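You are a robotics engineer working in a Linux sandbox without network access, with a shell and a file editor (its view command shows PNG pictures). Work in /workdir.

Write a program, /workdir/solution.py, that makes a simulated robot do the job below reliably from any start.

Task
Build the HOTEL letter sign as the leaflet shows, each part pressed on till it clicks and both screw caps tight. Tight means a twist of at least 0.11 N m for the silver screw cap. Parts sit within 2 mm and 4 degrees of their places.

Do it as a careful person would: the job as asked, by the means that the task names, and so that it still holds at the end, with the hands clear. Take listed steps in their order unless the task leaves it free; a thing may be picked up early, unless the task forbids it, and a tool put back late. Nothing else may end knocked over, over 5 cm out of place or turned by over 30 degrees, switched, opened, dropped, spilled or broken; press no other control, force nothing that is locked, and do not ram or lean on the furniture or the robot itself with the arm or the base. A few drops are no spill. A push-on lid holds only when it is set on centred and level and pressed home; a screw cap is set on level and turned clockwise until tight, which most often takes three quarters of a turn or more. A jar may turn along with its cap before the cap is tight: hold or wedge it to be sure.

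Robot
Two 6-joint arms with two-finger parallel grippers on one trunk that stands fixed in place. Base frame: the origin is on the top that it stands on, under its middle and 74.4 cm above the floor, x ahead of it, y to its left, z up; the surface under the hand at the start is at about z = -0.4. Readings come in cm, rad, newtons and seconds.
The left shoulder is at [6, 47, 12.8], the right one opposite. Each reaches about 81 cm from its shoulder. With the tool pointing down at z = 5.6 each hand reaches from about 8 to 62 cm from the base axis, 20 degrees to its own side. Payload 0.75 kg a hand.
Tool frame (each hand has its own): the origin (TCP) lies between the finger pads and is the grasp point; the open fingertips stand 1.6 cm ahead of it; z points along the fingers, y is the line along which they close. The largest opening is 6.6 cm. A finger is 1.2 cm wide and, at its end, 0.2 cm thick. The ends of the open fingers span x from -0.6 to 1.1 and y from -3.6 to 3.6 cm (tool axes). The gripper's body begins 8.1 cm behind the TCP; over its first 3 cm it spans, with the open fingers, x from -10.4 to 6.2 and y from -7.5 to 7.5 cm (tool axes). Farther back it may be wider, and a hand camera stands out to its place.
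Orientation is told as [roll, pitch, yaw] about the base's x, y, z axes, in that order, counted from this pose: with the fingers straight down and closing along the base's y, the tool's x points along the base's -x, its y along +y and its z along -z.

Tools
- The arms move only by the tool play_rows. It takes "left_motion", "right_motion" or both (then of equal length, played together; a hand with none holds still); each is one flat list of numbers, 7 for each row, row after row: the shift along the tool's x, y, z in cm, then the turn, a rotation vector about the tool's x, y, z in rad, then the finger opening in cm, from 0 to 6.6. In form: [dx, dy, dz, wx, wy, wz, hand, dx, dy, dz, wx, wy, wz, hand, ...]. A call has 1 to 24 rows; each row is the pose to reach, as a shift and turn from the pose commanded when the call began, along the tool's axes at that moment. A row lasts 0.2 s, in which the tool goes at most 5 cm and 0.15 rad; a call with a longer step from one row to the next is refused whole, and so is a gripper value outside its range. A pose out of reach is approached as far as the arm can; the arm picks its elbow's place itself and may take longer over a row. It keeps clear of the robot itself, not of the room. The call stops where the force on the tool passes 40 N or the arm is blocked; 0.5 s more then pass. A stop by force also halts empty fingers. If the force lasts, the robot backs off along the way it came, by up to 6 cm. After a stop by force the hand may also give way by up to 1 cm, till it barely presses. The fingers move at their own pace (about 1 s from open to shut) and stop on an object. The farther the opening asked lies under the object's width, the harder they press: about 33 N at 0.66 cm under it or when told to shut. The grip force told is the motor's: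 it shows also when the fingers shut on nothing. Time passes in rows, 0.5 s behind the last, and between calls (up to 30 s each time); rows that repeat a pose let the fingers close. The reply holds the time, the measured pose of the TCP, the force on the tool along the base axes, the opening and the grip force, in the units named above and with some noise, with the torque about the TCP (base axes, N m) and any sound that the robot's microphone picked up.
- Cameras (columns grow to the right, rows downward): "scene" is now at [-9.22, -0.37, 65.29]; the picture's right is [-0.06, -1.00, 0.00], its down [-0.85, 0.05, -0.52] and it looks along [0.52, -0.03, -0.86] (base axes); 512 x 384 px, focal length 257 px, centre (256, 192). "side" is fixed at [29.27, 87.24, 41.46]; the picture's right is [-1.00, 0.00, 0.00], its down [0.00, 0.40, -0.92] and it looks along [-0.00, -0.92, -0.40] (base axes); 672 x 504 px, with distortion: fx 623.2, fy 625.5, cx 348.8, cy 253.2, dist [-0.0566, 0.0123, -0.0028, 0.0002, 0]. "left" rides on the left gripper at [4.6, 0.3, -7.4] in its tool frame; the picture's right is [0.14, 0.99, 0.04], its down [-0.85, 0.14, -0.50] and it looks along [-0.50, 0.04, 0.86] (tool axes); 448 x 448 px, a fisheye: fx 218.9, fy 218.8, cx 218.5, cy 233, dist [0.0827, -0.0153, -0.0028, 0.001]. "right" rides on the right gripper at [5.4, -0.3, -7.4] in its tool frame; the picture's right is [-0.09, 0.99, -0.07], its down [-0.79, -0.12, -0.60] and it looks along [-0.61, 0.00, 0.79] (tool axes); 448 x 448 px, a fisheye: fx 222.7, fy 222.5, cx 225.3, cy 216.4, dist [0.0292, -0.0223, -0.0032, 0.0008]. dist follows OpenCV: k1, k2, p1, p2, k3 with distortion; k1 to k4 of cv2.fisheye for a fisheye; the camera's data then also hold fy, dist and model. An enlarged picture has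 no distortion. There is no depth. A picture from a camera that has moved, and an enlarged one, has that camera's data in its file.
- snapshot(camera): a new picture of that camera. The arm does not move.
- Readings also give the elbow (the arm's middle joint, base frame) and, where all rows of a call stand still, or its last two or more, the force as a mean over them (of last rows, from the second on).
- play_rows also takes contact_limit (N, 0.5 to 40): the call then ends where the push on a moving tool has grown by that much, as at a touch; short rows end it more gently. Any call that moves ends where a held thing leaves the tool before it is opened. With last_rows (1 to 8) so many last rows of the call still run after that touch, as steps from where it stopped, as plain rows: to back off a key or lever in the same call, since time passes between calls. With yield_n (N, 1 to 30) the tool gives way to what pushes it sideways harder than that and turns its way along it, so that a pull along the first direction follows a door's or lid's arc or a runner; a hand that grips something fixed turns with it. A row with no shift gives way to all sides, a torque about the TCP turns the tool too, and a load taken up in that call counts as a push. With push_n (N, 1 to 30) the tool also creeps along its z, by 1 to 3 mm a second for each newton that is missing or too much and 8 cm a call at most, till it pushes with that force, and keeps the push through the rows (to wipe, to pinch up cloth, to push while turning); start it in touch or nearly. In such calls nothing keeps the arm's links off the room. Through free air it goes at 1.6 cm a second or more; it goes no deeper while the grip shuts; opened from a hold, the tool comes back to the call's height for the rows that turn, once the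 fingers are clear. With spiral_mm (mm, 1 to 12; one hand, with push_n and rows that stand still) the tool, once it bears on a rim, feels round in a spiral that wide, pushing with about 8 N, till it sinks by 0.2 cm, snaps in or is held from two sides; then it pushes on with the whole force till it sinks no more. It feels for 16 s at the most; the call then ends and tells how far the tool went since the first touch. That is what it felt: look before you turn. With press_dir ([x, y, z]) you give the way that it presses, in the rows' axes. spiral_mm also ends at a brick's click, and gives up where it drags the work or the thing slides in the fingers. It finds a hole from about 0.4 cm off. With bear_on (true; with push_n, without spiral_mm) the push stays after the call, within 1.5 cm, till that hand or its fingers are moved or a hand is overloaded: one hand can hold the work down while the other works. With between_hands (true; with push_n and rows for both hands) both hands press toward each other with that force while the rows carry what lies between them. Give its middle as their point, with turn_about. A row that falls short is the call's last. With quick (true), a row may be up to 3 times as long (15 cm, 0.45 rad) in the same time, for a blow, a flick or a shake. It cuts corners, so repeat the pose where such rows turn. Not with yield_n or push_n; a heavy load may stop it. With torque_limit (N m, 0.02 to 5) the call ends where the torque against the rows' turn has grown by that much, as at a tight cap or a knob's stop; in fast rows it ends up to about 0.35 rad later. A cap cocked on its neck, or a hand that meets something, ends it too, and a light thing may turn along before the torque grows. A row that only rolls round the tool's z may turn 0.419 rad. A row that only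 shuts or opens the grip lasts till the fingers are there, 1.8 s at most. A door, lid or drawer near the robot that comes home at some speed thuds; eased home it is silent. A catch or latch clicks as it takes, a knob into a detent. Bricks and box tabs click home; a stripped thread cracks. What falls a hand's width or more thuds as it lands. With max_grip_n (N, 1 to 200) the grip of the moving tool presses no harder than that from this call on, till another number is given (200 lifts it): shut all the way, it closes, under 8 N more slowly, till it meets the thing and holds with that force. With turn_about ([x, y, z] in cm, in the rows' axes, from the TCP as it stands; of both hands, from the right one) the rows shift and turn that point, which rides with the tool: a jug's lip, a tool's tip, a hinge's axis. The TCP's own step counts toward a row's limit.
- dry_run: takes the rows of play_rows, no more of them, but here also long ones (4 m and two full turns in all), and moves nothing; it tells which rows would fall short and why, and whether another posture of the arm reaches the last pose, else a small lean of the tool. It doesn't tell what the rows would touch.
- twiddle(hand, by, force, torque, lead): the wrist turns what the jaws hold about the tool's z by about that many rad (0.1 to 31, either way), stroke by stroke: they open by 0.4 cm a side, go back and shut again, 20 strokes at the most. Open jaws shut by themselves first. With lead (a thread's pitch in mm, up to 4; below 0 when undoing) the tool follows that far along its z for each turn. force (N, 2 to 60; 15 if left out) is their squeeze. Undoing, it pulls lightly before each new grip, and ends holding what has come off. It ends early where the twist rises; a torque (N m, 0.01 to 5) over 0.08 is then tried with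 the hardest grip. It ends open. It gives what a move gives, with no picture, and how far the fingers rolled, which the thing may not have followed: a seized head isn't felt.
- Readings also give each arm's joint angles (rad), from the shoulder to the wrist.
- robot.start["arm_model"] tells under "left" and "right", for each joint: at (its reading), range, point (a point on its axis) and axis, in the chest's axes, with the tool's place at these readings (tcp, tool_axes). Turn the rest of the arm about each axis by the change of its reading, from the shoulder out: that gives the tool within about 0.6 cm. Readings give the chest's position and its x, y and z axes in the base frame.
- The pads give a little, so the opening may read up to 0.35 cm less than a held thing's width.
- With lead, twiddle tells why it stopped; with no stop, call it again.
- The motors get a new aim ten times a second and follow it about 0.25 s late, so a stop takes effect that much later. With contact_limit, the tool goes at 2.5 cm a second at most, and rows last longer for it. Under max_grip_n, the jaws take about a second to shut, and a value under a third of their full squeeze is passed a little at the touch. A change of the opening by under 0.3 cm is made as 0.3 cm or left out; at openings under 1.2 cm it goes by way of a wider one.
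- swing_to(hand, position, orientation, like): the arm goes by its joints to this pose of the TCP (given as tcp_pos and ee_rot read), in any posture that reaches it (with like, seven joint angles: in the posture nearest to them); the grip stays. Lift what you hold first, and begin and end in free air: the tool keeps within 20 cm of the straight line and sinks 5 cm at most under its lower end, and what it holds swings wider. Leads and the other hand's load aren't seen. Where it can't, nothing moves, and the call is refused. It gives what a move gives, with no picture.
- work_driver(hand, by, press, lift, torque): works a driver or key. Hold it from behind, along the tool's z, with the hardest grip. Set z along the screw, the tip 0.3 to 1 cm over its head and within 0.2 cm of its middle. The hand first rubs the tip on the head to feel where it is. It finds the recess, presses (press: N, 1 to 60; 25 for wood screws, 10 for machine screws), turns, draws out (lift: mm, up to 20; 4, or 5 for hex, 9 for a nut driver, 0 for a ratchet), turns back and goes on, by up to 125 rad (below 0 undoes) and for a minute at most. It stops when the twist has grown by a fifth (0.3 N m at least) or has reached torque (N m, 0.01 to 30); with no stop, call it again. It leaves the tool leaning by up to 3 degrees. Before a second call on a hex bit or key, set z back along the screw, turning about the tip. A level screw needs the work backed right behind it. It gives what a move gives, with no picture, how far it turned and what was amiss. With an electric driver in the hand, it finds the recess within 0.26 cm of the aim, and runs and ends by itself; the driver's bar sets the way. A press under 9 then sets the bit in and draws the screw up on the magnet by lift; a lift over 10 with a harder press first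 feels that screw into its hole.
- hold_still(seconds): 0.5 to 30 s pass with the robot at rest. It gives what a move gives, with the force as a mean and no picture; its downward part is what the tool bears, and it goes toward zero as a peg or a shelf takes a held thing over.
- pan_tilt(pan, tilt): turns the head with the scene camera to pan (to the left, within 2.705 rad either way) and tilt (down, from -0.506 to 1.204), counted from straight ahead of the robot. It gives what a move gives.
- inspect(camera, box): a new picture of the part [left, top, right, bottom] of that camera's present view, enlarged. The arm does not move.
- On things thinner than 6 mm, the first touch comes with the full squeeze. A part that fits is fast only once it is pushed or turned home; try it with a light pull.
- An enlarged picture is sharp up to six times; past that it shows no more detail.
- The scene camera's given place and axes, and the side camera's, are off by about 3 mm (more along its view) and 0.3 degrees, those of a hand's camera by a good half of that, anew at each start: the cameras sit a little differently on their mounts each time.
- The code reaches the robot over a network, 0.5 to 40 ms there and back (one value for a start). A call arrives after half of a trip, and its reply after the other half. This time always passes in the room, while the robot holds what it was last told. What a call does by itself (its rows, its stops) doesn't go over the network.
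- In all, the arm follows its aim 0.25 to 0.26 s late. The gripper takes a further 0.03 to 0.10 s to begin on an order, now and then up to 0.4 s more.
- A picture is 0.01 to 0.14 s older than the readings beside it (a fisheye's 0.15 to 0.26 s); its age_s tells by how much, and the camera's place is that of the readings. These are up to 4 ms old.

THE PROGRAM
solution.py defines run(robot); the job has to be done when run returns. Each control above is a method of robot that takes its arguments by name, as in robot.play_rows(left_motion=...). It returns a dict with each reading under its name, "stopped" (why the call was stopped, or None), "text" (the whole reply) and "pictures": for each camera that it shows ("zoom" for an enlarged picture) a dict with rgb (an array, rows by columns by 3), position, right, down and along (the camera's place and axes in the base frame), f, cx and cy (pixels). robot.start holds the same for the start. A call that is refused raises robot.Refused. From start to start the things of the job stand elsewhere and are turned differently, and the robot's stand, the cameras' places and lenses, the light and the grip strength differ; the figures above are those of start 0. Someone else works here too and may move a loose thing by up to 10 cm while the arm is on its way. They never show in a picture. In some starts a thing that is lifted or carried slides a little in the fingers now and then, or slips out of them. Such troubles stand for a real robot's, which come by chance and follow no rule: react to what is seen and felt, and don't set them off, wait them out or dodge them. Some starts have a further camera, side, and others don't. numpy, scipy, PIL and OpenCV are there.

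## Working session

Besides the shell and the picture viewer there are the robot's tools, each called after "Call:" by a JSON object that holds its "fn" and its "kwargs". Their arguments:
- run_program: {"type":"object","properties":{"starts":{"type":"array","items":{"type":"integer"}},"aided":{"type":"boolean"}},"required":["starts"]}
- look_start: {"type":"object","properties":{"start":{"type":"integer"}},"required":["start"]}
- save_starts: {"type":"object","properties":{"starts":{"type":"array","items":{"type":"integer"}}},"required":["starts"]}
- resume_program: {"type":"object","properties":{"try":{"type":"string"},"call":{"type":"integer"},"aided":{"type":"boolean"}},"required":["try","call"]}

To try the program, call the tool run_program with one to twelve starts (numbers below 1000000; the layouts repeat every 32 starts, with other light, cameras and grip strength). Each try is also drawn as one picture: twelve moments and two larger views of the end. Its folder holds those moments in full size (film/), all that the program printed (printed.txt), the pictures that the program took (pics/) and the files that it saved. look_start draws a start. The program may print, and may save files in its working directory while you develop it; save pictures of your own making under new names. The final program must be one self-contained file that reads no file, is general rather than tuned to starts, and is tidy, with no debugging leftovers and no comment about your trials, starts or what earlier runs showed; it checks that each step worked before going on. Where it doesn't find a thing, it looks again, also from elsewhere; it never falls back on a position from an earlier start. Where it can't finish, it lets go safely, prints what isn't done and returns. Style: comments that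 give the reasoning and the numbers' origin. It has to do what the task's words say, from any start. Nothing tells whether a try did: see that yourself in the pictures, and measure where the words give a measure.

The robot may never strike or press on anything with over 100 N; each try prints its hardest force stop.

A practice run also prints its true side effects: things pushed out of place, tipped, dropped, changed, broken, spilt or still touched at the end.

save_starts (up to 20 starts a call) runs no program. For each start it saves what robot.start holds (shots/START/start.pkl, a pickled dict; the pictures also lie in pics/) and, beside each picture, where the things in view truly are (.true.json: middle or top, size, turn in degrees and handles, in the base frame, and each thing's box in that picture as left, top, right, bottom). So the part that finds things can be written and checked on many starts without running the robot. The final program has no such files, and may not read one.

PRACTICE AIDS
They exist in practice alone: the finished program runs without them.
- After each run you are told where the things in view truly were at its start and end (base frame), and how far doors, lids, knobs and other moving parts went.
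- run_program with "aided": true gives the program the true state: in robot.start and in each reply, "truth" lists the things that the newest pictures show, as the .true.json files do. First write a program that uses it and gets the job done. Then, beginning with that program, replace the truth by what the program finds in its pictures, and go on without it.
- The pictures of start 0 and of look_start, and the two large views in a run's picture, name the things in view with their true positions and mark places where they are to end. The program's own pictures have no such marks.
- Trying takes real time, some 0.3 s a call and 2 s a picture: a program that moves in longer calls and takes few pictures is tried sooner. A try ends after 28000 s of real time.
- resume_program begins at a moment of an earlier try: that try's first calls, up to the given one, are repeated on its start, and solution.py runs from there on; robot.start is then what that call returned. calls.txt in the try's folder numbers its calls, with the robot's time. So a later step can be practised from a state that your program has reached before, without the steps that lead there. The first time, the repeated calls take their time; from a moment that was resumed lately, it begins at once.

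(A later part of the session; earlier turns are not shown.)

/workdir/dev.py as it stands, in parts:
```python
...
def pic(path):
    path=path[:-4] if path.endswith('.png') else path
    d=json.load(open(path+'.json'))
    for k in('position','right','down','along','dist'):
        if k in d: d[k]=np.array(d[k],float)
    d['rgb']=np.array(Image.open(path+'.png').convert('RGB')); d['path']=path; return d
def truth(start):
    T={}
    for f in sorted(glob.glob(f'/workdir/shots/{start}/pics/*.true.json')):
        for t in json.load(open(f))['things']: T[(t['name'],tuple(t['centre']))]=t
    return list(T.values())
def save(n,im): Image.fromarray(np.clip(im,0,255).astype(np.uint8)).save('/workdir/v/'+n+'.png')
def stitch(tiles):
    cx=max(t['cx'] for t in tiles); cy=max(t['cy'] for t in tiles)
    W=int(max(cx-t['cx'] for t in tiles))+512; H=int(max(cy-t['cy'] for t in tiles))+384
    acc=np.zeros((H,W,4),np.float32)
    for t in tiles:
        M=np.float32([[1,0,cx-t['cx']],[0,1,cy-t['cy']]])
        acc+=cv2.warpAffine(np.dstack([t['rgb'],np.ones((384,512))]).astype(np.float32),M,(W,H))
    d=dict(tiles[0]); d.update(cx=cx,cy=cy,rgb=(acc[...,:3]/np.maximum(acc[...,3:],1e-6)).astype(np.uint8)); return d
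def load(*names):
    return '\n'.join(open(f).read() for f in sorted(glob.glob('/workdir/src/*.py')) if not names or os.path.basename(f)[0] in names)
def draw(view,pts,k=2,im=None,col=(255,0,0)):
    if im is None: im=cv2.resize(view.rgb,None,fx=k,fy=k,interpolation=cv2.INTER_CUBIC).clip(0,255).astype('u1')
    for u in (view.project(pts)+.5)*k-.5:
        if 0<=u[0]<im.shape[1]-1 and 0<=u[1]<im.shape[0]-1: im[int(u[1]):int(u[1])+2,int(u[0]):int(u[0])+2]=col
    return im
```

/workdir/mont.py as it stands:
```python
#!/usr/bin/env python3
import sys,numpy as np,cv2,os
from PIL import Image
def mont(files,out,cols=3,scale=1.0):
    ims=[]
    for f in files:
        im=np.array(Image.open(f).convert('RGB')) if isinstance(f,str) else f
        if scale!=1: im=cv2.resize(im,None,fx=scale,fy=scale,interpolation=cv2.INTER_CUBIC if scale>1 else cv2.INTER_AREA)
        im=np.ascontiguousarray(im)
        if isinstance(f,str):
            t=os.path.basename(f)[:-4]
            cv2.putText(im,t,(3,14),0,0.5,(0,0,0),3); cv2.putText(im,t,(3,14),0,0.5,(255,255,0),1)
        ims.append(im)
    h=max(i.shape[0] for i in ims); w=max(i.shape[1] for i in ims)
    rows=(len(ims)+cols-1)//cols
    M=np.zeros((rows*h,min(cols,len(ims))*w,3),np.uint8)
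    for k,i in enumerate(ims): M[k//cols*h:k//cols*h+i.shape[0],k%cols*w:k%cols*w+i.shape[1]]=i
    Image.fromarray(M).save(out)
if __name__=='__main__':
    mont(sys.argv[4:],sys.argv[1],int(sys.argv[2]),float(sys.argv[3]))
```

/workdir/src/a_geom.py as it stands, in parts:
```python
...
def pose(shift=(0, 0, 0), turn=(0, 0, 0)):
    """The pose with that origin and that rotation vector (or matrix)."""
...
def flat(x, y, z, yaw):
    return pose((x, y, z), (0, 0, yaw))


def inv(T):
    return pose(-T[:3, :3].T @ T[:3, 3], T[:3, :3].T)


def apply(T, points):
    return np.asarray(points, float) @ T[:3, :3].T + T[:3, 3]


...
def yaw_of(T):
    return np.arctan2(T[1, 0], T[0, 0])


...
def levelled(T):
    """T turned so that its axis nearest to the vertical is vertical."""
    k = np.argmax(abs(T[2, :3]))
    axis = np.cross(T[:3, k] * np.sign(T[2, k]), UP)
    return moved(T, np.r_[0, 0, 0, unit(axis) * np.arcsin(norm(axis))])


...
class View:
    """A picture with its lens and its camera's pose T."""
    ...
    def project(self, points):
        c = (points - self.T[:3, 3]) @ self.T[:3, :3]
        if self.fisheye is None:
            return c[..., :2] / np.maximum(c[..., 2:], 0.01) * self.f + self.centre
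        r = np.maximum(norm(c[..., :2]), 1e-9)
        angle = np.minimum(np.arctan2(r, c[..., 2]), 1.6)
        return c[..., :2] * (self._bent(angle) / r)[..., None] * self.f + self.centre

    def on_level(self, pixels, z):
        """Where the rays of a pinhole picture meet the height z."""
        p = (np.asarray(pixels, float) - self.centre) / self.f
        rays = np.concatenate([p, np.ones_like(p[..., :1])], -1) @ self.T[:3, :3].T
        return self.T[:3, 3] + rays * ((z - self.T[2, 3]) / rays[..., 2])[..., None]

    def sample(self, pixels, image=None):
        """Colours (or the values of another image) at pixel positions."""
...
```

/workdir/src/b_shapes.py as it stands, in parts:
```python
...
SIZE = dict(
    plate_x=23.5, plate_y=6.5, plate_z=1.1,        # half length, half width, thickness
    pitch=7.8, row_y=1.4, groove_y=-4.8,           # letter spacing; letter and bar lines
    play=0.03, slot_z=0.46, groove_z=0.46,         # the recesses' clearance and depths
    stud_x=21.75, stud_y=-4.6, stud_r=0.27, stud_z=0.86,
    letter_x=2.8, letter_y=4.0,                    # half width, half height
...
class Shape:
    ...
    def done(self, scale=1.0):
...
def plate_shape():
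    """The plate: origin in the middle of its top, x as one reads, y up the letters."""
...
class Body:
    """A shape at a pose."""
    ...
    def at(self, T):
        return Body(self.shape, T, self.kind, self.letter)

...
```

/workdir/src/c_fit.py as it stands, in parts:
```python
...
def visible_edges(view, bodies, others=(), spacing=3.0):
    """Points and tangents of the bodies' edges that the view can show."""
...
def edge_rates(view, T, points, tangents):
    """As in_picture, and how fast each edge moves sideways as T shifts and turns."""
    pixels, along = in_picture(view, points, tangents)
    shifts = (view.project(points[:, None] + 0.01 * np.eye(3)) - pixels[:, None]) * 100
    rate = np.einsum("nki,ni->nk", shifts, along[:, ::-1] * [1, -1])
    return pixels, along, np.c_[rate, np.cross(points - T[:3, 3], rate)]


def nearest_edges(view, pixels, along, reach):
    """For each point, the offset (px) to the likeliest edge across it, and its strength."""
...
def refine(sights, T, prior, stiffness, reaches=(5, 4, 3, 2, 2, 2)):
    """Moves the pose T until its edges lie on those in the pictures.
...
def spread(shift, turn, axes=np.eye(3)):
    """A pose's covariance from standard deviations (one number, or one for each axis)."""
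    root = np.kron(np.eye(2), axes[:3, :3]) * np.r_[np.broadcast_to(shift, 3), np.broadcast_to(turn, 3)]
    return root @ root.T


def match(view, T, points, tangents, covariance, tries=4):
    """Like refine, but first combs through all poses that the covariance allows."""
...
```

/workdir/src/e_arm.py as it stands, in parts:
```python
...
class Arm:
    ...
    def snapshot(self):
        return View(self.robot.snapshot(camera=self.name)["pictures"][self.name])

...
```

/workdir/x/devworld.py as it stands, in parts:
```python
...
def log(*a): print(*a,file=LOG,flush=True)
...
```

```bash
cd /workdir; grep -E "^   |final" runs/011_start8/log.txt | sed 's/0\././g; s/from//; s/,//g'| cut -c1-210
```

```text
   C  -.07 .02 .11 to -.00 .02 -.32 yaw .000 F [-1.0 -.4 4.0] 1.5 
   C  -.06 .06 .15 to -.02 -.05 -.28 yaw .003 F [.7 -.4 2.4] 1.6 
   C  -.03 -.05 .13 to -.04 -.02 -.03 yaw -.000 F [-4.0 2.0 13.6] 1.5 
   C  .08 -.02 .08 to -.01 -.02 -.04 yaw -.004 F [-5.4 1.1 13.3] 1.5 
   C  -.06 -.04 .06 to -.02 -.07 -.34 yaw .001 F [-1.5 .9 4.5] 1.5 
   C  -.02 .00 .12 to -.03 -.07 -.32 yaw .001 F [-.9 .6 5.4] 1.5 
   C  -.05 .01 .07 to -.04 -.01 -.06 yaw .005 F [-5.4 1.6 15.0] 1.5 
   C  .01 .11 .12 to .02 .08 -.06 yaw .003 F [-3.0 1.5 12.6] 1.5 
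   C  -.04 -.02 .19 to -.00 -.08 -.33 yaw .001 F [.3 .7 2.2] 1.5 
   C  .10 .07 .23 to .13 .13 .02 yaw .003 F [-3.1 2.2 13.4] 1.5 
   A  -.01 -.03 .21 to .04 .25 -.05 yaw .003 F [-2.8 1.5 7.9] 4.2 
   A  .07 -.06 .19 to .06 .24 -.06 yaw .005 F [-2.9 1.7 8.4] 4.1 
   A  .01 .03 .16 to .00 -.04 -.35 yaw .004 F [-3.1 1.2 1.9] 4.1 
   A  -.07 .01 .15 to .02 -.05 -.33 yaw .007 F [-1.5 .2 1.6] 4.1 
   A  -.04 -.02 .12 to .01 -.06 -.34 yaw .006 F [-.1 -.4 .8] 4.2 
   R  -.05 -.01 .22 to -.01 -.07 -.34 yaw .003 F [-.7 .3 .6] 5.1 
   R  .05 .02 .22 to -.05 -.09 -.35 yaw .005 F [-.1 -.4 .4] 5.1 
   R  .01 .14 .19 to -.04 -.07 -.37 yaw .006 F [-1.3 .5 2.0] 5.1 
   R  .04 -.01 .13 to -.04 -.07 -.34 yaw .005 F [1.1 -.4 -.1] 5.1 
   R  .08 .06 .12 to -.06 -.06 -.31 yaw .003 F [.8 -.7 1.4] 5.2 
   B  .02 .07 .06 to -.06 -.01 -.44 yaw .000 F [.2 -.3 5.0] 14.3 stopped in row 2 (left hand): it sank and bears again or is held from two sides; the commanded pose is now the measured one the left tool went si
   B  -.06 .02 .13 to .05 .01 -.51 yaw .003 F [-.6 -2.5 7.2] 17.3  the left tool went since the first touch: [-.31 .04 -.4]
   B  .04 -.02 .05 to .08 .14 -.52 yaw .029 F [5.6 6.5 6.3] 17.4  the left tool went since the first touch: [-.23 .01 -.37]
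 final .97 53 [ .043  .06   .099 -.003 -.    -.001] [.036 .099 .088 .144 .023 .014]
   C  -.02 -.08 .11 to -.04 -.05 -.31 yaw .000 F [1.0 -.1 1.0] 1.6 
   C  -.06 -.05 .12 to -.02 -.05 -.37 yaw -.003 F [.8 -.2 2.4] 1.5 
   C  -.07 -.05 .14 to -.02 -.03 -.35 yaw .005 F [.2 -.9 1.3] 1.6 
   C  -.08 -.01 .11 to -.05 -.08 -.38 yaw -.004 F [.1 -1.5 1.7] 1.5 
   C  -.08 -.06 .12 to -.03 -.06 -.43 yaw -.001 F [-.6 -.6 1.4] 1.5 
   C  -.09 -.00 .15 to -.04 .01 -.40 yaw -.002 F [.1 .0 .4] 1.5 
   C  -.02 -.06 .11 to -.06 -.09 -.40 yaw -.002 F [-.9 .1 .2] 1.5 
   C  -.05 .02 .03 to -.05 -.05 -.34 yaw -.001 F [1.0 -.6 1.6] 1.6 
   C  .02 -.03 .07 to -.04 -.08 -.48 yaw .001 F [.5 .1 -.7] 1.5 
   C  .04 -.15 .12 to -.04 -.13 -.38 yaw -.002 F [-.1 .9 1.3] 1.6 
   A  -.06 .04 .08 to -.02 -.09 -.55 yaw .002 F [-1.1 .6 -.6] 4.1 
   A  -.05 -.03 .07 to -.03 -.09 -.58 yaw .004 F [-1.9 .8 -.7] 4.1 
   A  -.05 -.03 .19 to -.06 -.10 -.45 yaw -.001 F [-2.3 .6 -1.3] 4.1 
   A  -.08 -.00 .11 to -.05 -.05 -.48 yaw .001 F [-.9 .8 .5] 4.1 
   A  -.11 -.03 .11 to -.06 -.09 -.41 yaw -.000 F [-.9 .4 .4] 4.1 
   R  -.05 -.05 .16 to -.11 -.09 -.37 yaw -.001 F [.4 .3 -.4] 5.1 
   R  -.01 -.02 .04 to -.08 -.16 -.46 yaw .004 F [-1.3 1.2 -.3] 5.1 
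   R  -.11 -.05 .14 to -.09 -.18 -.39 yaw .003 F [-.2 -.4 .1] 5.1 
   R  -.05 -.04 .16 to -.09 -.15 -.37 yaw .003 F [-.7 .6 .5] 5.1 
   R  -.04 .02 .10 to -.07 -.17 -.43 yaw -.000 F [-2.3 .3 -.3] 5.1 
   B  -.05 -.11 .24 to .02 .18 -.01 yaw .001 F [-.9 -.3 3.6] 1.8 stopped in row 2 (left hand): it sank and bears again or is held from two sides; the commanded pose is now the measured one the left tool went si
 final .58 137 [.332 .34  .375 .002 .03  .007] [.011 .008 .021 .015 .007 .002]
```

```bash
cd /workdir && grep -E "^   |final" runs/011_start5/log.txt | sed 's/0\././g; s/from//; s/,//g; s/F \[.*\] \([0-9]\)/\1/; s/yaw//; s/stopped in row 2 (left hand)://; s/the commanded pose is now the measured one//; s/the left tool went since the first touch//'| cut -c1-210; grep -E "heard|grip" runs/011_start8/log.txt | rev | cut -c1-80 | rev;  python3 - <<'E'
from dev import *
R='runs/011_start8/'
ims=[np.array(Image.open(f).convert('RGB'))[100:660,200:700] for f in sorted(glob.glob(R+'*after.jpg'))]
mont(ims,'v/a.png',2)
E
```

```text
   C  -.01 -.02 .08 to .00 .04 -.33  .001 1.5 
   C  .05 -.02 .07 to -.02 .01 -.30  -.002 1.5 
   C  -.08 -.00 .03 to -.06 -.01 -.35  .001 1.5 
   C  -.02 -.02 .10 to -.06 .02 -.04  -.003 1.5 
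   C  -.03 -.02 .22 to -.08 -.03 -.21  -.004 1.5 
   C  -.05 -.04 .01 to -.04 -.04 -.03  .003 1.5 
   C  .04 .04 .01 to -.02 -.03 -.05  -.001 1.5 
   C  -.03 .06 .09 to -.08 -.02 -.28  -.003 1.5 
   C  .02 .13 .07 to -.05 .01 -.28  -.003 1.5 
   C  .05 .06 .22 to -.09 -.01 -.28  -.001 1.5 
   A  -.10 .03 .07 to .00 .01 -.00  .001 4.1 
   A  -.01 -.08 .06 to -.05 -.03 -.30  .004 4.1 
   A  -.06 -.02 .04 to -.05 -.03 -.05  .001 4.1 
   A  -.07 -.02 .06 to -.01 .02 -.06  -.001 4.1 
   A  -.06 -.04 .10 to -.04 -.04 -.31  .003 4.1 
   R  -.04 -.06 .03 to -.06 .01 -.36  .001 5.1 
   R  -.01 -.00 .02 to -.06 -.05 -.31  .002 5.2 
   R  .04 .08 .10 to -.07 -.04 -.33  .003 5.1 
   R  -.03 -.08 .11 to -.09 -.06 -.32  .008 5.1 
   R  -.05 .09 .14 to -.08 -.09 -.29  .001 5.1 
   B  -.06 .01 .05 to -.03 -.06 -.50  .004 15.6  it sank and bears again or is held from two sides;  : [-.13 .09 -.55] heard: snap stopped in row 2 (left hand): it sank and bears again or is held from two sides
 final .98 41 [-.026  .011  .     .003 -.001 -.002] [.187 .134 .333 .188 .097 .016]
   C  -.06 -.07 .00 to -.02 -.06 -.28  -.001 1.5 
   C  -.02 .02 -.04 to -.01 -.04 -.30  .002 1.5 
   C  -.03 -.03 -.01 to -.01 -.03 -.33  -.001 1.6 
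   C  -.05 .04 .01 to -.01 -.04 -.22  -.001 1.5 
   C  -.07 .01 .01 to -.03 -.06 -.32  -.000 1.5 
   C  -.08 .02 .09 to -.04 -.04 -.26  -.000 1.6 
   C  .01 .06 .10 to -.04 -.03 -.32  .004 1.5 
   C  -.06 -.10 .05 to -.04 -.05 -.30  .002 1.5 
   C  -.10 -.00 .13 to -.01 -.03 -.20  .002 1.5 
   C  -.07 .01 .02 to -.02 .01 -.22  .001 1.5 
   A  -.06 .04 .06 to .02 -.05 -.33  .002 4.1 
   A  .00 .05 -.01 to -.05 -.05 -.38  .002 4.1 
   A  .02 -.00 .03 to .03 -.05 -.31  .002 4.1 
   A  -.02 .01 .04 to .04 .02 -.32  .002 4.1 
   A  -.03 -.02 .07 to .04 .03 -.38  .002 4.1 
   R  .00 .01 -.03 to -.04 .04 -.25  .002 5.1 
   R  -.08 -.02 .01 to -.03 .05 -.28  .004 5.1 
   R  .08 .00 .30 to -.02 .06 -.12  .002 5.1 
   R  -.05 .00 -.00 to -.02 .11 -.27  .001 5.1 
   R  -.02 .05 .07 to -.06 -.03 -.15  -.000 5.2 
   B  .04 .12 .09 to .07 -.01 -.76  .005 8.5  it sank and bears again or is held from two sides;  : [-.16 .09 -.82] stopped in row 2 (left hand): it sank and bears again or is held from two sides; the commanded
   B  -.05 -.02 .17 to .04 -.05 -.75  .003 8.7  it sank and bears again or is held from two sides;  : [-.27 .24 -.81] stopped in row 2 (left hand): it sank and bears again or is held from two sides; the command
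   B  -.12 .03 .01 to .08 -.00 -.76  .003 8.7  it sank and bears again or is held from two sides;  : [-.14 .06 -.77] stopped in row 2 (left hand): it sank and bears again or is held from two sides; the commande
 final .99 188 [-.014 -.02   .051  .002  .001  .001] [.01  .006 .019 .007 .005 .004]bash: rev: command not found
bash: rev: command not found
```

View /workdir/v/a.png

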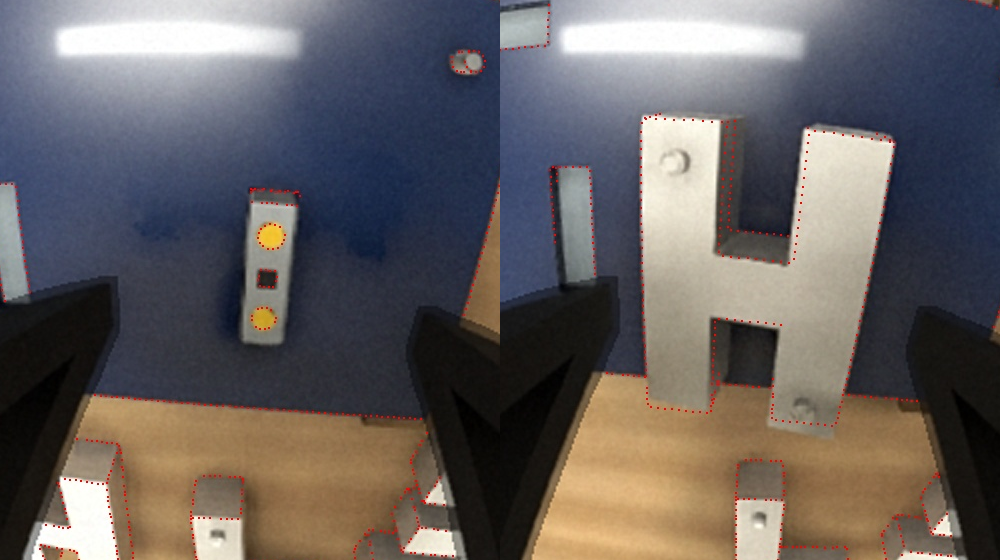

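```bash
cd /workdir
python3 - <<'E'
from dev import *
exec(load(*'abc'))
ims=[]
for d in sorted(glob.glob('runs/00[45]_*')):
    s=int(d.split('start')[1]); bar=[t for t in truth(s) if 'bar' in t['name']][0]
    a=np.radians(bar['yaw']); e=np.array(bar['centre'])+6*np.array([np.cos(a),np.sin(a),0])*np.sign(np.sin(a))
    v=View(stitch([pic(f) for f in sorted(glob.glob(d+'/pics/*zoom.png'))[:8]])); u=v.project(e).astype(int)
    ims.append(cv2.resize(v.rgb[max(0,u[1]-25):u[1]+25,u[0]-55:u[0]+55].astype('u1'),None,fx=4,fy=4,interpolation=cv2.INTER_CUBIC)); print(s,bar['tilt'],bar['size'],bar['foot_top_z'],end='; ')
mont(ims,'v/a.png',3)
print([ (s,t['tilt']) for s in range(32) for t in truth(s) if 'bar' in t['name'] and t['tilt']])
E
```

```text
0 0 [17.1, 1.1, 1.6] [0.4, 2.0]; 1 90 [17.3, 1.2, 1.6] [0.4, 1.6]; 11 0 [16.9, 1.1, 1.6] [0.4, 2.0]; 17 0 [17.4, 1.2, 1.6] [0.4, 2.1]; 2 0 [16.6, 1.1, 1.6] [0.4, 2.0]; 3 90 [17.1, 1.1, 1.6] [0.1, 1.3]; 30 90 [17.7, 1.2, 1.7] [0.4, 1.6]; 7 0 [17.2, 1.1, 1.6] [0.8, 2.4]; 0 0 [17.1, 1.1, 1.6] [0.4, 2.0]; 24 90 [16.9, 1.1, 1.6] [-0.1, 1.0]; 5 0 [17.9, 1.2, 1.7] [0.4, 2.1]; 8 0 [17.4, 1.2, 1.6] [0.9, 2.5]; [(1, 90), (3, 90), (4, 90), (19, 90), (20, 90), (24, 90), (25, 90), (30, 90), (31, 90)]
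```

View /workdir/v/a.png

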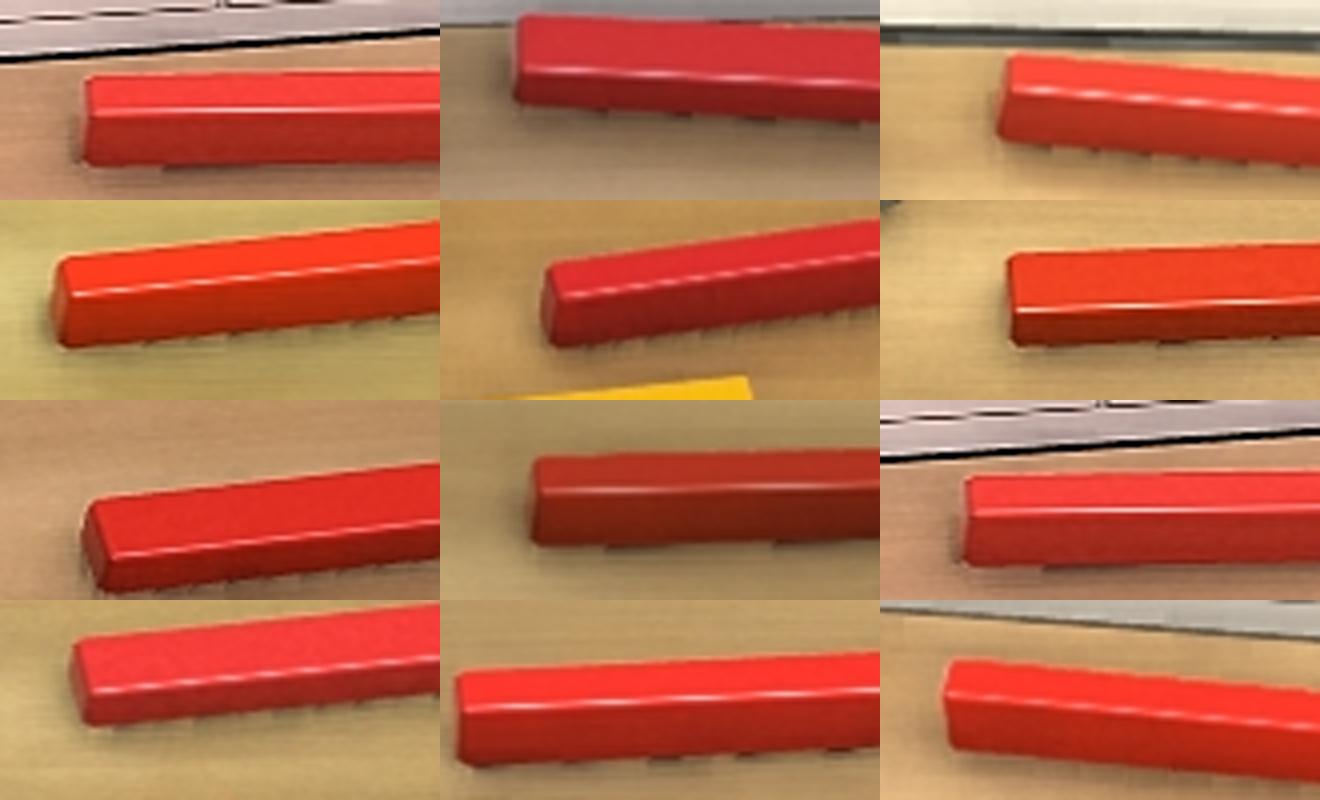

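```bash
cd /workdir && cat > src/f_survey.py <<'E'


# --------------------------------------------------------------------------
# Finding things with the scene camera
# --------------------------------------------------------------------------

TABLE_Z = -0.4                                     # roughly, as the task gives it
MAT_Z = 0.8                                        # the wooden mat's thickness
BENCH = np.array([(64, 60, 3), (64, -56, 3), (5, 36, 0), (5, -36, 0), (24, 56, 0), (24, -54, 0)])


def panorama(robot):
    """Enlarged pictures of the whole bench, joined to one of about 15 px/cm."""
    robot.pan_tilt(pan=0, tilt=1.0)
    whole = View(robot.snapshot(camera="scene")["pictures"]["scene"])
    size = np.array(whole.rgb.shape[1::-1])
    tile = size / min(6, 1150 / whole.f[0])
    corners = np.clip(whole.project(BENCH), 0, size)
    low, high = corners.min(0), corners.max(0)
    lefts, tops = (np.linspace(low[k], high[k] - tile[k], int(np.ceil((high - low)[k] / tile[k])))
                   for k in (0, 1))
    return joined([robot.inspect(camera="scene", box=[x, y, x + tile[0], y + tile[1]])
                   ["pictures"]["zoom"] for y in tops for x in lefts])


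def joined(tiles):
    """The tiles share their camera and differ only in where its axis meets them."""
    centres = np.array([(tile["cx"], tile["cy"]) for tile in tiles])
    shifts = centres.max(0) - centres
    size = np.int32(shifts.max(0) + np.shape(tiles[0]["rgb"])[1::-1])
    total = 0
    for tile, shift in zip(tiles, shifts):
        rgb = np.asarray(tile["rgb"], np.float32)
        total = total + cv2.warpAffine(np.dstack([rgb, np.ones_like(rgb[..., 0])]),
                                       np.c_[np.eye(2), shift], size)
    return View(dict(tiles[0], cx=centres[:, 0].max(), cy=centres[:, 1].max(),
                     rgb=total[..., :3] / np.maximum(total[..., 3:], 1e-6)))


def find_plate(view):
    """The plate's pose and the kit's scale, or None. Also levels the view by the plate."""
    r, g, b = cv2.split(cv2.GaussianBlur(view.rgb, (0, 0), 1))
    blue = np.uint8((b > 1.25 * r) & (b > 1.15 * g))
    outlines = cv2.findContours(blue, cv2.RETR_EXTERNAL, cv2.CHAIN_APPROX_NONE)[0]
    if not outlines:
        return None
    top = TABLE_Z + MAT_Z + SIZE["plate_z"]
    rim = view.on_level(max(outlines, key=cv2.contourArea)[:, 0], top)
    (x, y), (a, b), angle = cv2.minAreaRect(np.float32(rim[:, :2]))
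    # One picture can't tell a small plate from a far one, so a plate of medium
    # size is fitted at the distance where it looks right, and then slid along
    # the line of sight, and scaled, until it lies on the mat.
    eye = view.T[:3, 3]
    middle = eye + ((x, y, top) - eye) * (2 * SIZE["plate_x"] + 0.3) / max(a, b)
    yaw = np.radians(angle if a > b else angle + 90)
    shape, fits = plate_shape().done(), []
    for turn in (0, np.pi):
        plate = Body(shape, flat(*middle, yaw + turn))
        plate.T = fit_body(view, plate, [], spread((0.3, 0.3, 0.8), 0.005, view.T)).T
        fits.append(fit_body(view, plate, [], spread(0.3, 0.01)))
    fit = max(fits, key=lambda f: f.score)
    if fit.score < 0.7:
        return None
    view.T = levelled(fit.T) @ inv(fit.T) @ view.T
    eye = view.T[:3, 3]
    scale = (top - eye[2]) / (fit.T[2, 3] - eye[2])
    return flat(*(eye + scale * (fit.T[:3, 3] - eye)), yaw_of(fit.T)), scale
E
cat >> src/c_fit.py <<'E'


def own_edges(view, body, others):
    """A body's visible edges in its own frame."""
    points, tangents = visible_edges(view, [body], others)
    return apply(inv(body.T), points), tangents @ body.T[:3, :3]


def fit_body(view, body, others, covariance):
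    """Fits a body's pose; a second pass takes the edges that show from where it then is."""
    T = match(view, body.T, *own_edges(view, body, others), covariance).T
    return refine([(view, *own_edges(view, body.at(T), others))], T, body.T,
                  np.linalg.inv(covariance), (3, 2, 2))
E
cat >> dev.py <<'E'
def surveys():
    for d in sorted(glob.glob('/workdir/runs/00[45]_*')):
        if d.endswith('005_start0'): continue
        yield int(d.split('start')[1]),[pic(f) for f in sorted(glob.glob(d+'/pics/*zoom.png'))[:8]]
E
cat > t10.py <<'E'
from dev import *
import time
exec(load(*'abcf'))
ims=[]; P={}
for s,tiles in surveys():
    v=joined(tiles); t=time.time(); T,k=find_plate(v); bar=[t for t in truth(s) if 'bar' in t['name']][0]; print(s,round(k,3),round(bar['size'][0]/18,3),T[:3,3],round(time.time()-t,1)); P[s]=(v.T,T,k)
    x,y=np.meshgrid(np.arange(-54,54,.25),np.arange(35,-15,-.25))
    im=v.sample(v.project(apply(T,np.stack([x*k,y*k,x*0-1.1*k],-1)))); im[::40,16::40]=(255,0,0); im[20::40,16::40]=(0,0,255); ims.append(im.astype('u1'))
mont(ims,'v/a.png',3); pickle.dump(P,open('plates.pkl','wb'))
E
python3 t10.py
```

```text
0 0.954 0.95 [23.961 -3.118  1.5  ] 0.9
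1 0.968 0.961 [27.739 -6.607  1.5  ] 0.9
11 0.936 0.939 [29.13  -9.121  1.5  ] 0.9
17 0.96 0.967 [26.957 -5.31   1.5  ] 0.8
2 0.925 0.922 [30.135 -5.539  1.5  ] 0.9
3 0.944 0.95 [27.004  0.325  1.5  ] 0.9
30 0.981 0.983 [27.217 -5.998  1.5  ] 0.9
7 0.963 0.956 [28.23  -1.711  1.5  ] 0.9
24 0.934 0.939 [29.721 -4.073  1.5  ] 0.8
5 0.999 0.994 [26.862  2.593  1.5  ] 0.9
8 0.973 0.967 [29.991 19.085  1.5  ] 0.8
```

View /workdir/v/a.png

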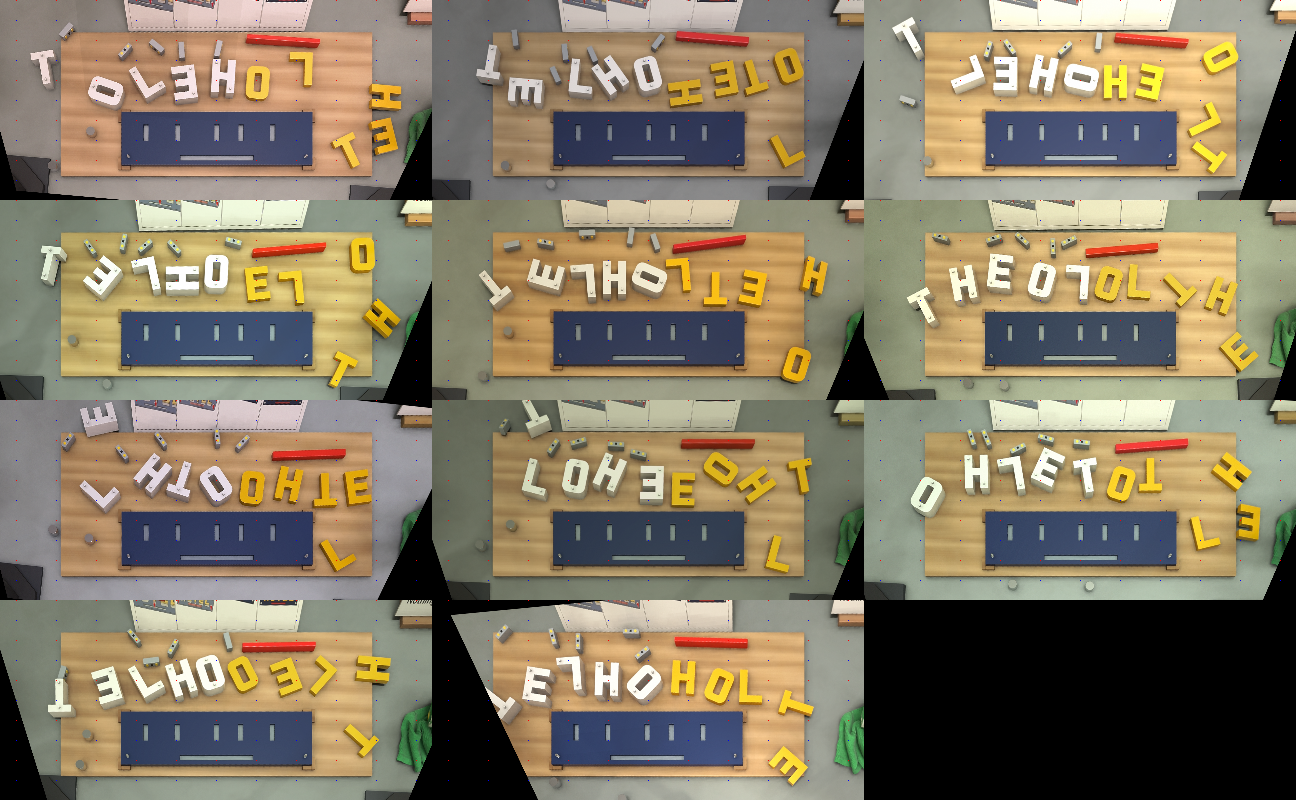

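```bash
cd /workdir && cat > t11.py <<'E'
from dev import *
from scipy.optimize import least_squares
exec(load(*'abcf'))
P=pickle.load(open('plates.pkl','rb')); A=[];Bs=[];Cs=[]
for s,tiles in surveys():
    v=joined(tiles); v.T,T,k=P[s]; out=[]
    for (a,b,n) in (((-38.7,-7),(-38.7,25),0),((38.7,-7),(38.7,25),0),((-36,-9),(36,-9),1),((21,27),(36,27),1),((-36,27),(-21,27),1)):
        p=apply(T,np.c_[np.linspace(a,b,60),np.full(60,-1.1)]*k); t=np.tile(T[:3,1-n],(60,1))
        px,al,rate=edge_rates(v,T,p,t); o,st=nearest_edges(v,px,al,6); out.append(a[n]+np.median(o/(rate[:,:3]@T[:3,n]))/k)
    print(s,np.array(out),'hx %.2f hy %.2f'%((out[1]-out[0])/2,((out[3]+out[4])/2-out[2])/2),round(k,3))
    x,y=np.meshgrid(np.arange(58,-10,-.1),np.arange(26,2,-.1)); A.append(v.sample(v.project(np.stack([y,x,x*0],-1))))
    x,y=np.meshgrid(np.arange(17,27,.04),np.arange(-1,-10.6,-.04)); Bs.append(v.sample(v.project(apply(T,np.stack([x*k,y*k,x*0-.3*k],-1)))))
im=np.median(A,0)*1.3; im[10::50,30::50]=255; im[11::50,30::50]=255; b=Bs[0]; b[::25,::25]=255;b[1::25,::25]=255
im=np.hstack([im,b[:240],Bs[3][:240]]).clip(0,255)
st=pickle.load(open('shots/8/start.pkl','rb')); v=View(pic('runs/005_start8/pics/004_scene.png')); v.T,T,k=P[8]
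L=pose((0,27.6,-1.3),(np.radians(57),0,0)); R=np.array([(-20,0,0),(20,0,0),(20,28,0),(-20,28,0),(-20,0,0)]); pts=apply(T,apply(L,np.vstack([np.linspace(a,b,25) for a,b in zip(R,R[1:])]))*k)
c=draw(v,pts,2)[40:380,100:680]; d=draw(View(st['pictures']['side']),pts,1)[130:470,:600]
save('a',np.vstack([im,np.hstack([c,d])]))
E
python3 t11.py
```

```text
0 [-38.858  38.92   -8.828  27.045  26.997] hx 38.89 hy 17.92 0.954
1 [-38.891  38.907  -8.831  27.033  27.01 ] hx 38.90 hy 17.93 0.968
11 [-38.919  38.915  -8.84   27.062  27.045] hx 38.92 hy 17.95 0.936
17 [-38.853  38.927  -8.826  27.031  26.955] hx 38.89 hy 17.91 0.96
2 [-38.877  38.913  -8.841  27.038  27.025] hx 38.89 hy 17.94 0.925
3 [-38.804  38.906  -8.824  27.011  26.945] hx 38.85 hy 17.90 0.944
30 [-38.86   38.895  -8.818  27.023  26.972] hx 38.88 hy 17.91 0.981
7 [-38.92   38.888  -8.833  27.017  27.034] hx 38.90 hy 17.93 0.963
24 [-38.866  38.905  -8.831  27.016  27.007] hx 38.89 hy 17.92 0.934
5 [-38.852  38.905  -8.827  27.035  26.974] hx 38.88 hy 17.92 0.999
8 [-38.565  38.956  -8.832  27.023  27.005] hx 38.76 hy 17.92 0.973
```

View /workdir/v/a.png

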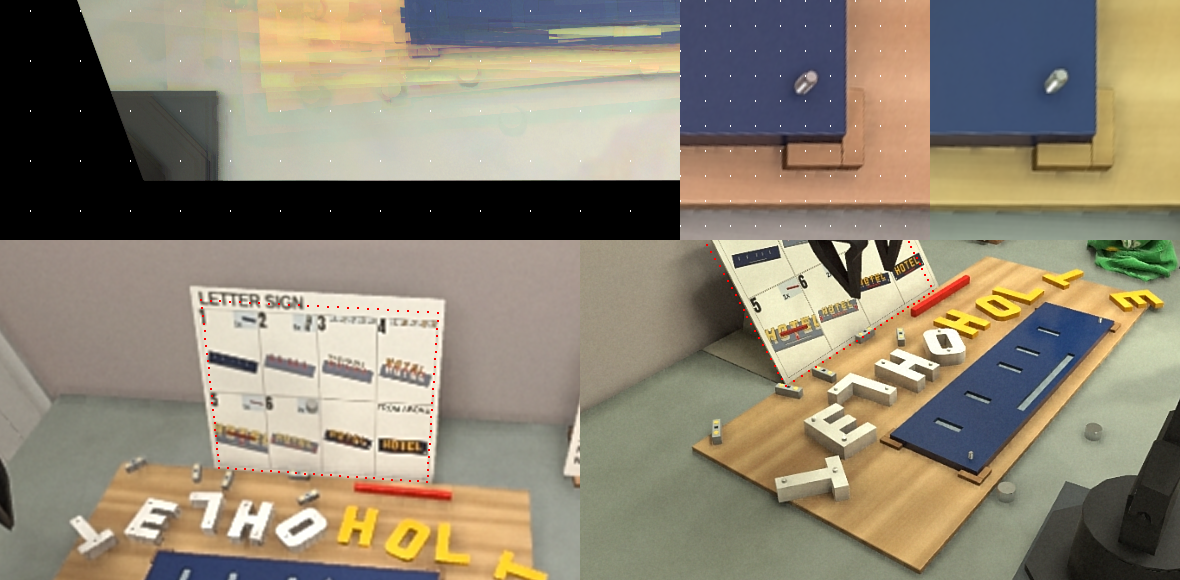

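```bash
cd /workdir && cat > t12.py <<'E'
from dev import *
exec(load(*'abcf'))
R={}
for s in range(32):
    st=pickle.load(open(f'shots/{s}/start.pkl','rb')); v=View(st['pictures']['scene'])
    def col(p): return np.median(v.sample(v.project(np.array(p,float))).reshape(-1,3),0)
    tab=col([(9,y,0) for y in range(-30,30)])
    r,g,b=cv2.split(v.rgb); m=np.zeros(r.shape,'u1'); cv2.fillConvexPoly(m,np.int32(v.project(np.array([(18,30,0),(47,30,0),(47,-30,0),(18,-30,0)]))),1); m=m>0
    L=np.log((v.rgb+10)/(tab+10)); gb=L[...,1]-L[...,2]; rg=L[...,0]-L[...,1]; er=lambda x:cv2.erode(x.astype('u1'),np.ones((3,3)))>0
    wood=m&(gb+rg>.15); w=np.median(L[wood],0)
    C={'wood':wood,'yel':er(m&(gb>w[1]-w[2]+.25)),'red':er(rg>w[0]-w[1]+.4),'white':er(m&(gb+rg<(w[0]-w[2])/2)&(L[...,2]>.15)),'blue':er(m&(gb+rg<-.2))}
    for k,x in C.items():
        if x.sum()>5: c=np.median(L[x],0); R.setdefault(k,[]).append([c[0]-c[1],c[1]-c[2],c[0]-c[2],c[2],np.log((np.median(b[x])+.1)/np.median(r[x])),np.log((np.median(b[x])+.1)/np.median(g[x]))])
    R.setdefault('tab',[]).append(tab)
np.set_printoptions(precision=2)
for k,x in R.items(): print(k,len(x),np.min(x,0),np.median(x,0),np.max(x,0))
E
python3 t12.py
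```

```text
wood 32 [ 0.17  0.23  0.43 -0.69 -0.74 -0.5 ] [ 0.21  0.3   0.5  -0.48 -0.6  -0.4 ] [ 0.23  0.38  0.58 -0.26 -0.47 -0.26]
yel 32 [ 0.03  0.65  0.76 -1.66 -2.07 -1.89] [ 0.23  1.04  1.27 -0.96 -1.46 -1.24] [ 0.28  1.59  1.84 -0.55 -0.87 -0.7 ]
red 32 [ 0.82 -0.12  0.87 -1.91 -2.42 -1.26] [ 1.1   0.22  1.29 -1.31 -1.54 -0.34] [ 1.39  0.86  1.97 -0.75 -1.09  0.02]
white 30 [-0.02 -0.11 -0.11  0.16 -0.21 -0.14] [ 0.02 -0.01  0.01  0.29 -0.05 -0.03] [0.08 0.03 0.05 0.46 0.02 0.04]
blue 32 [-0.17 -0.47 -0.64 -0.68  0.36  0.24] [-0.11 -0.38 -0.5  -0.47  0.49  0.36] [-0.08 -0.34 -0.44 -0.3   0.78  0.61]
tab 32 [134.79 140.12 122.89] [173.12 171.02 163.2 ] [221.19 220.43 215.89]
```

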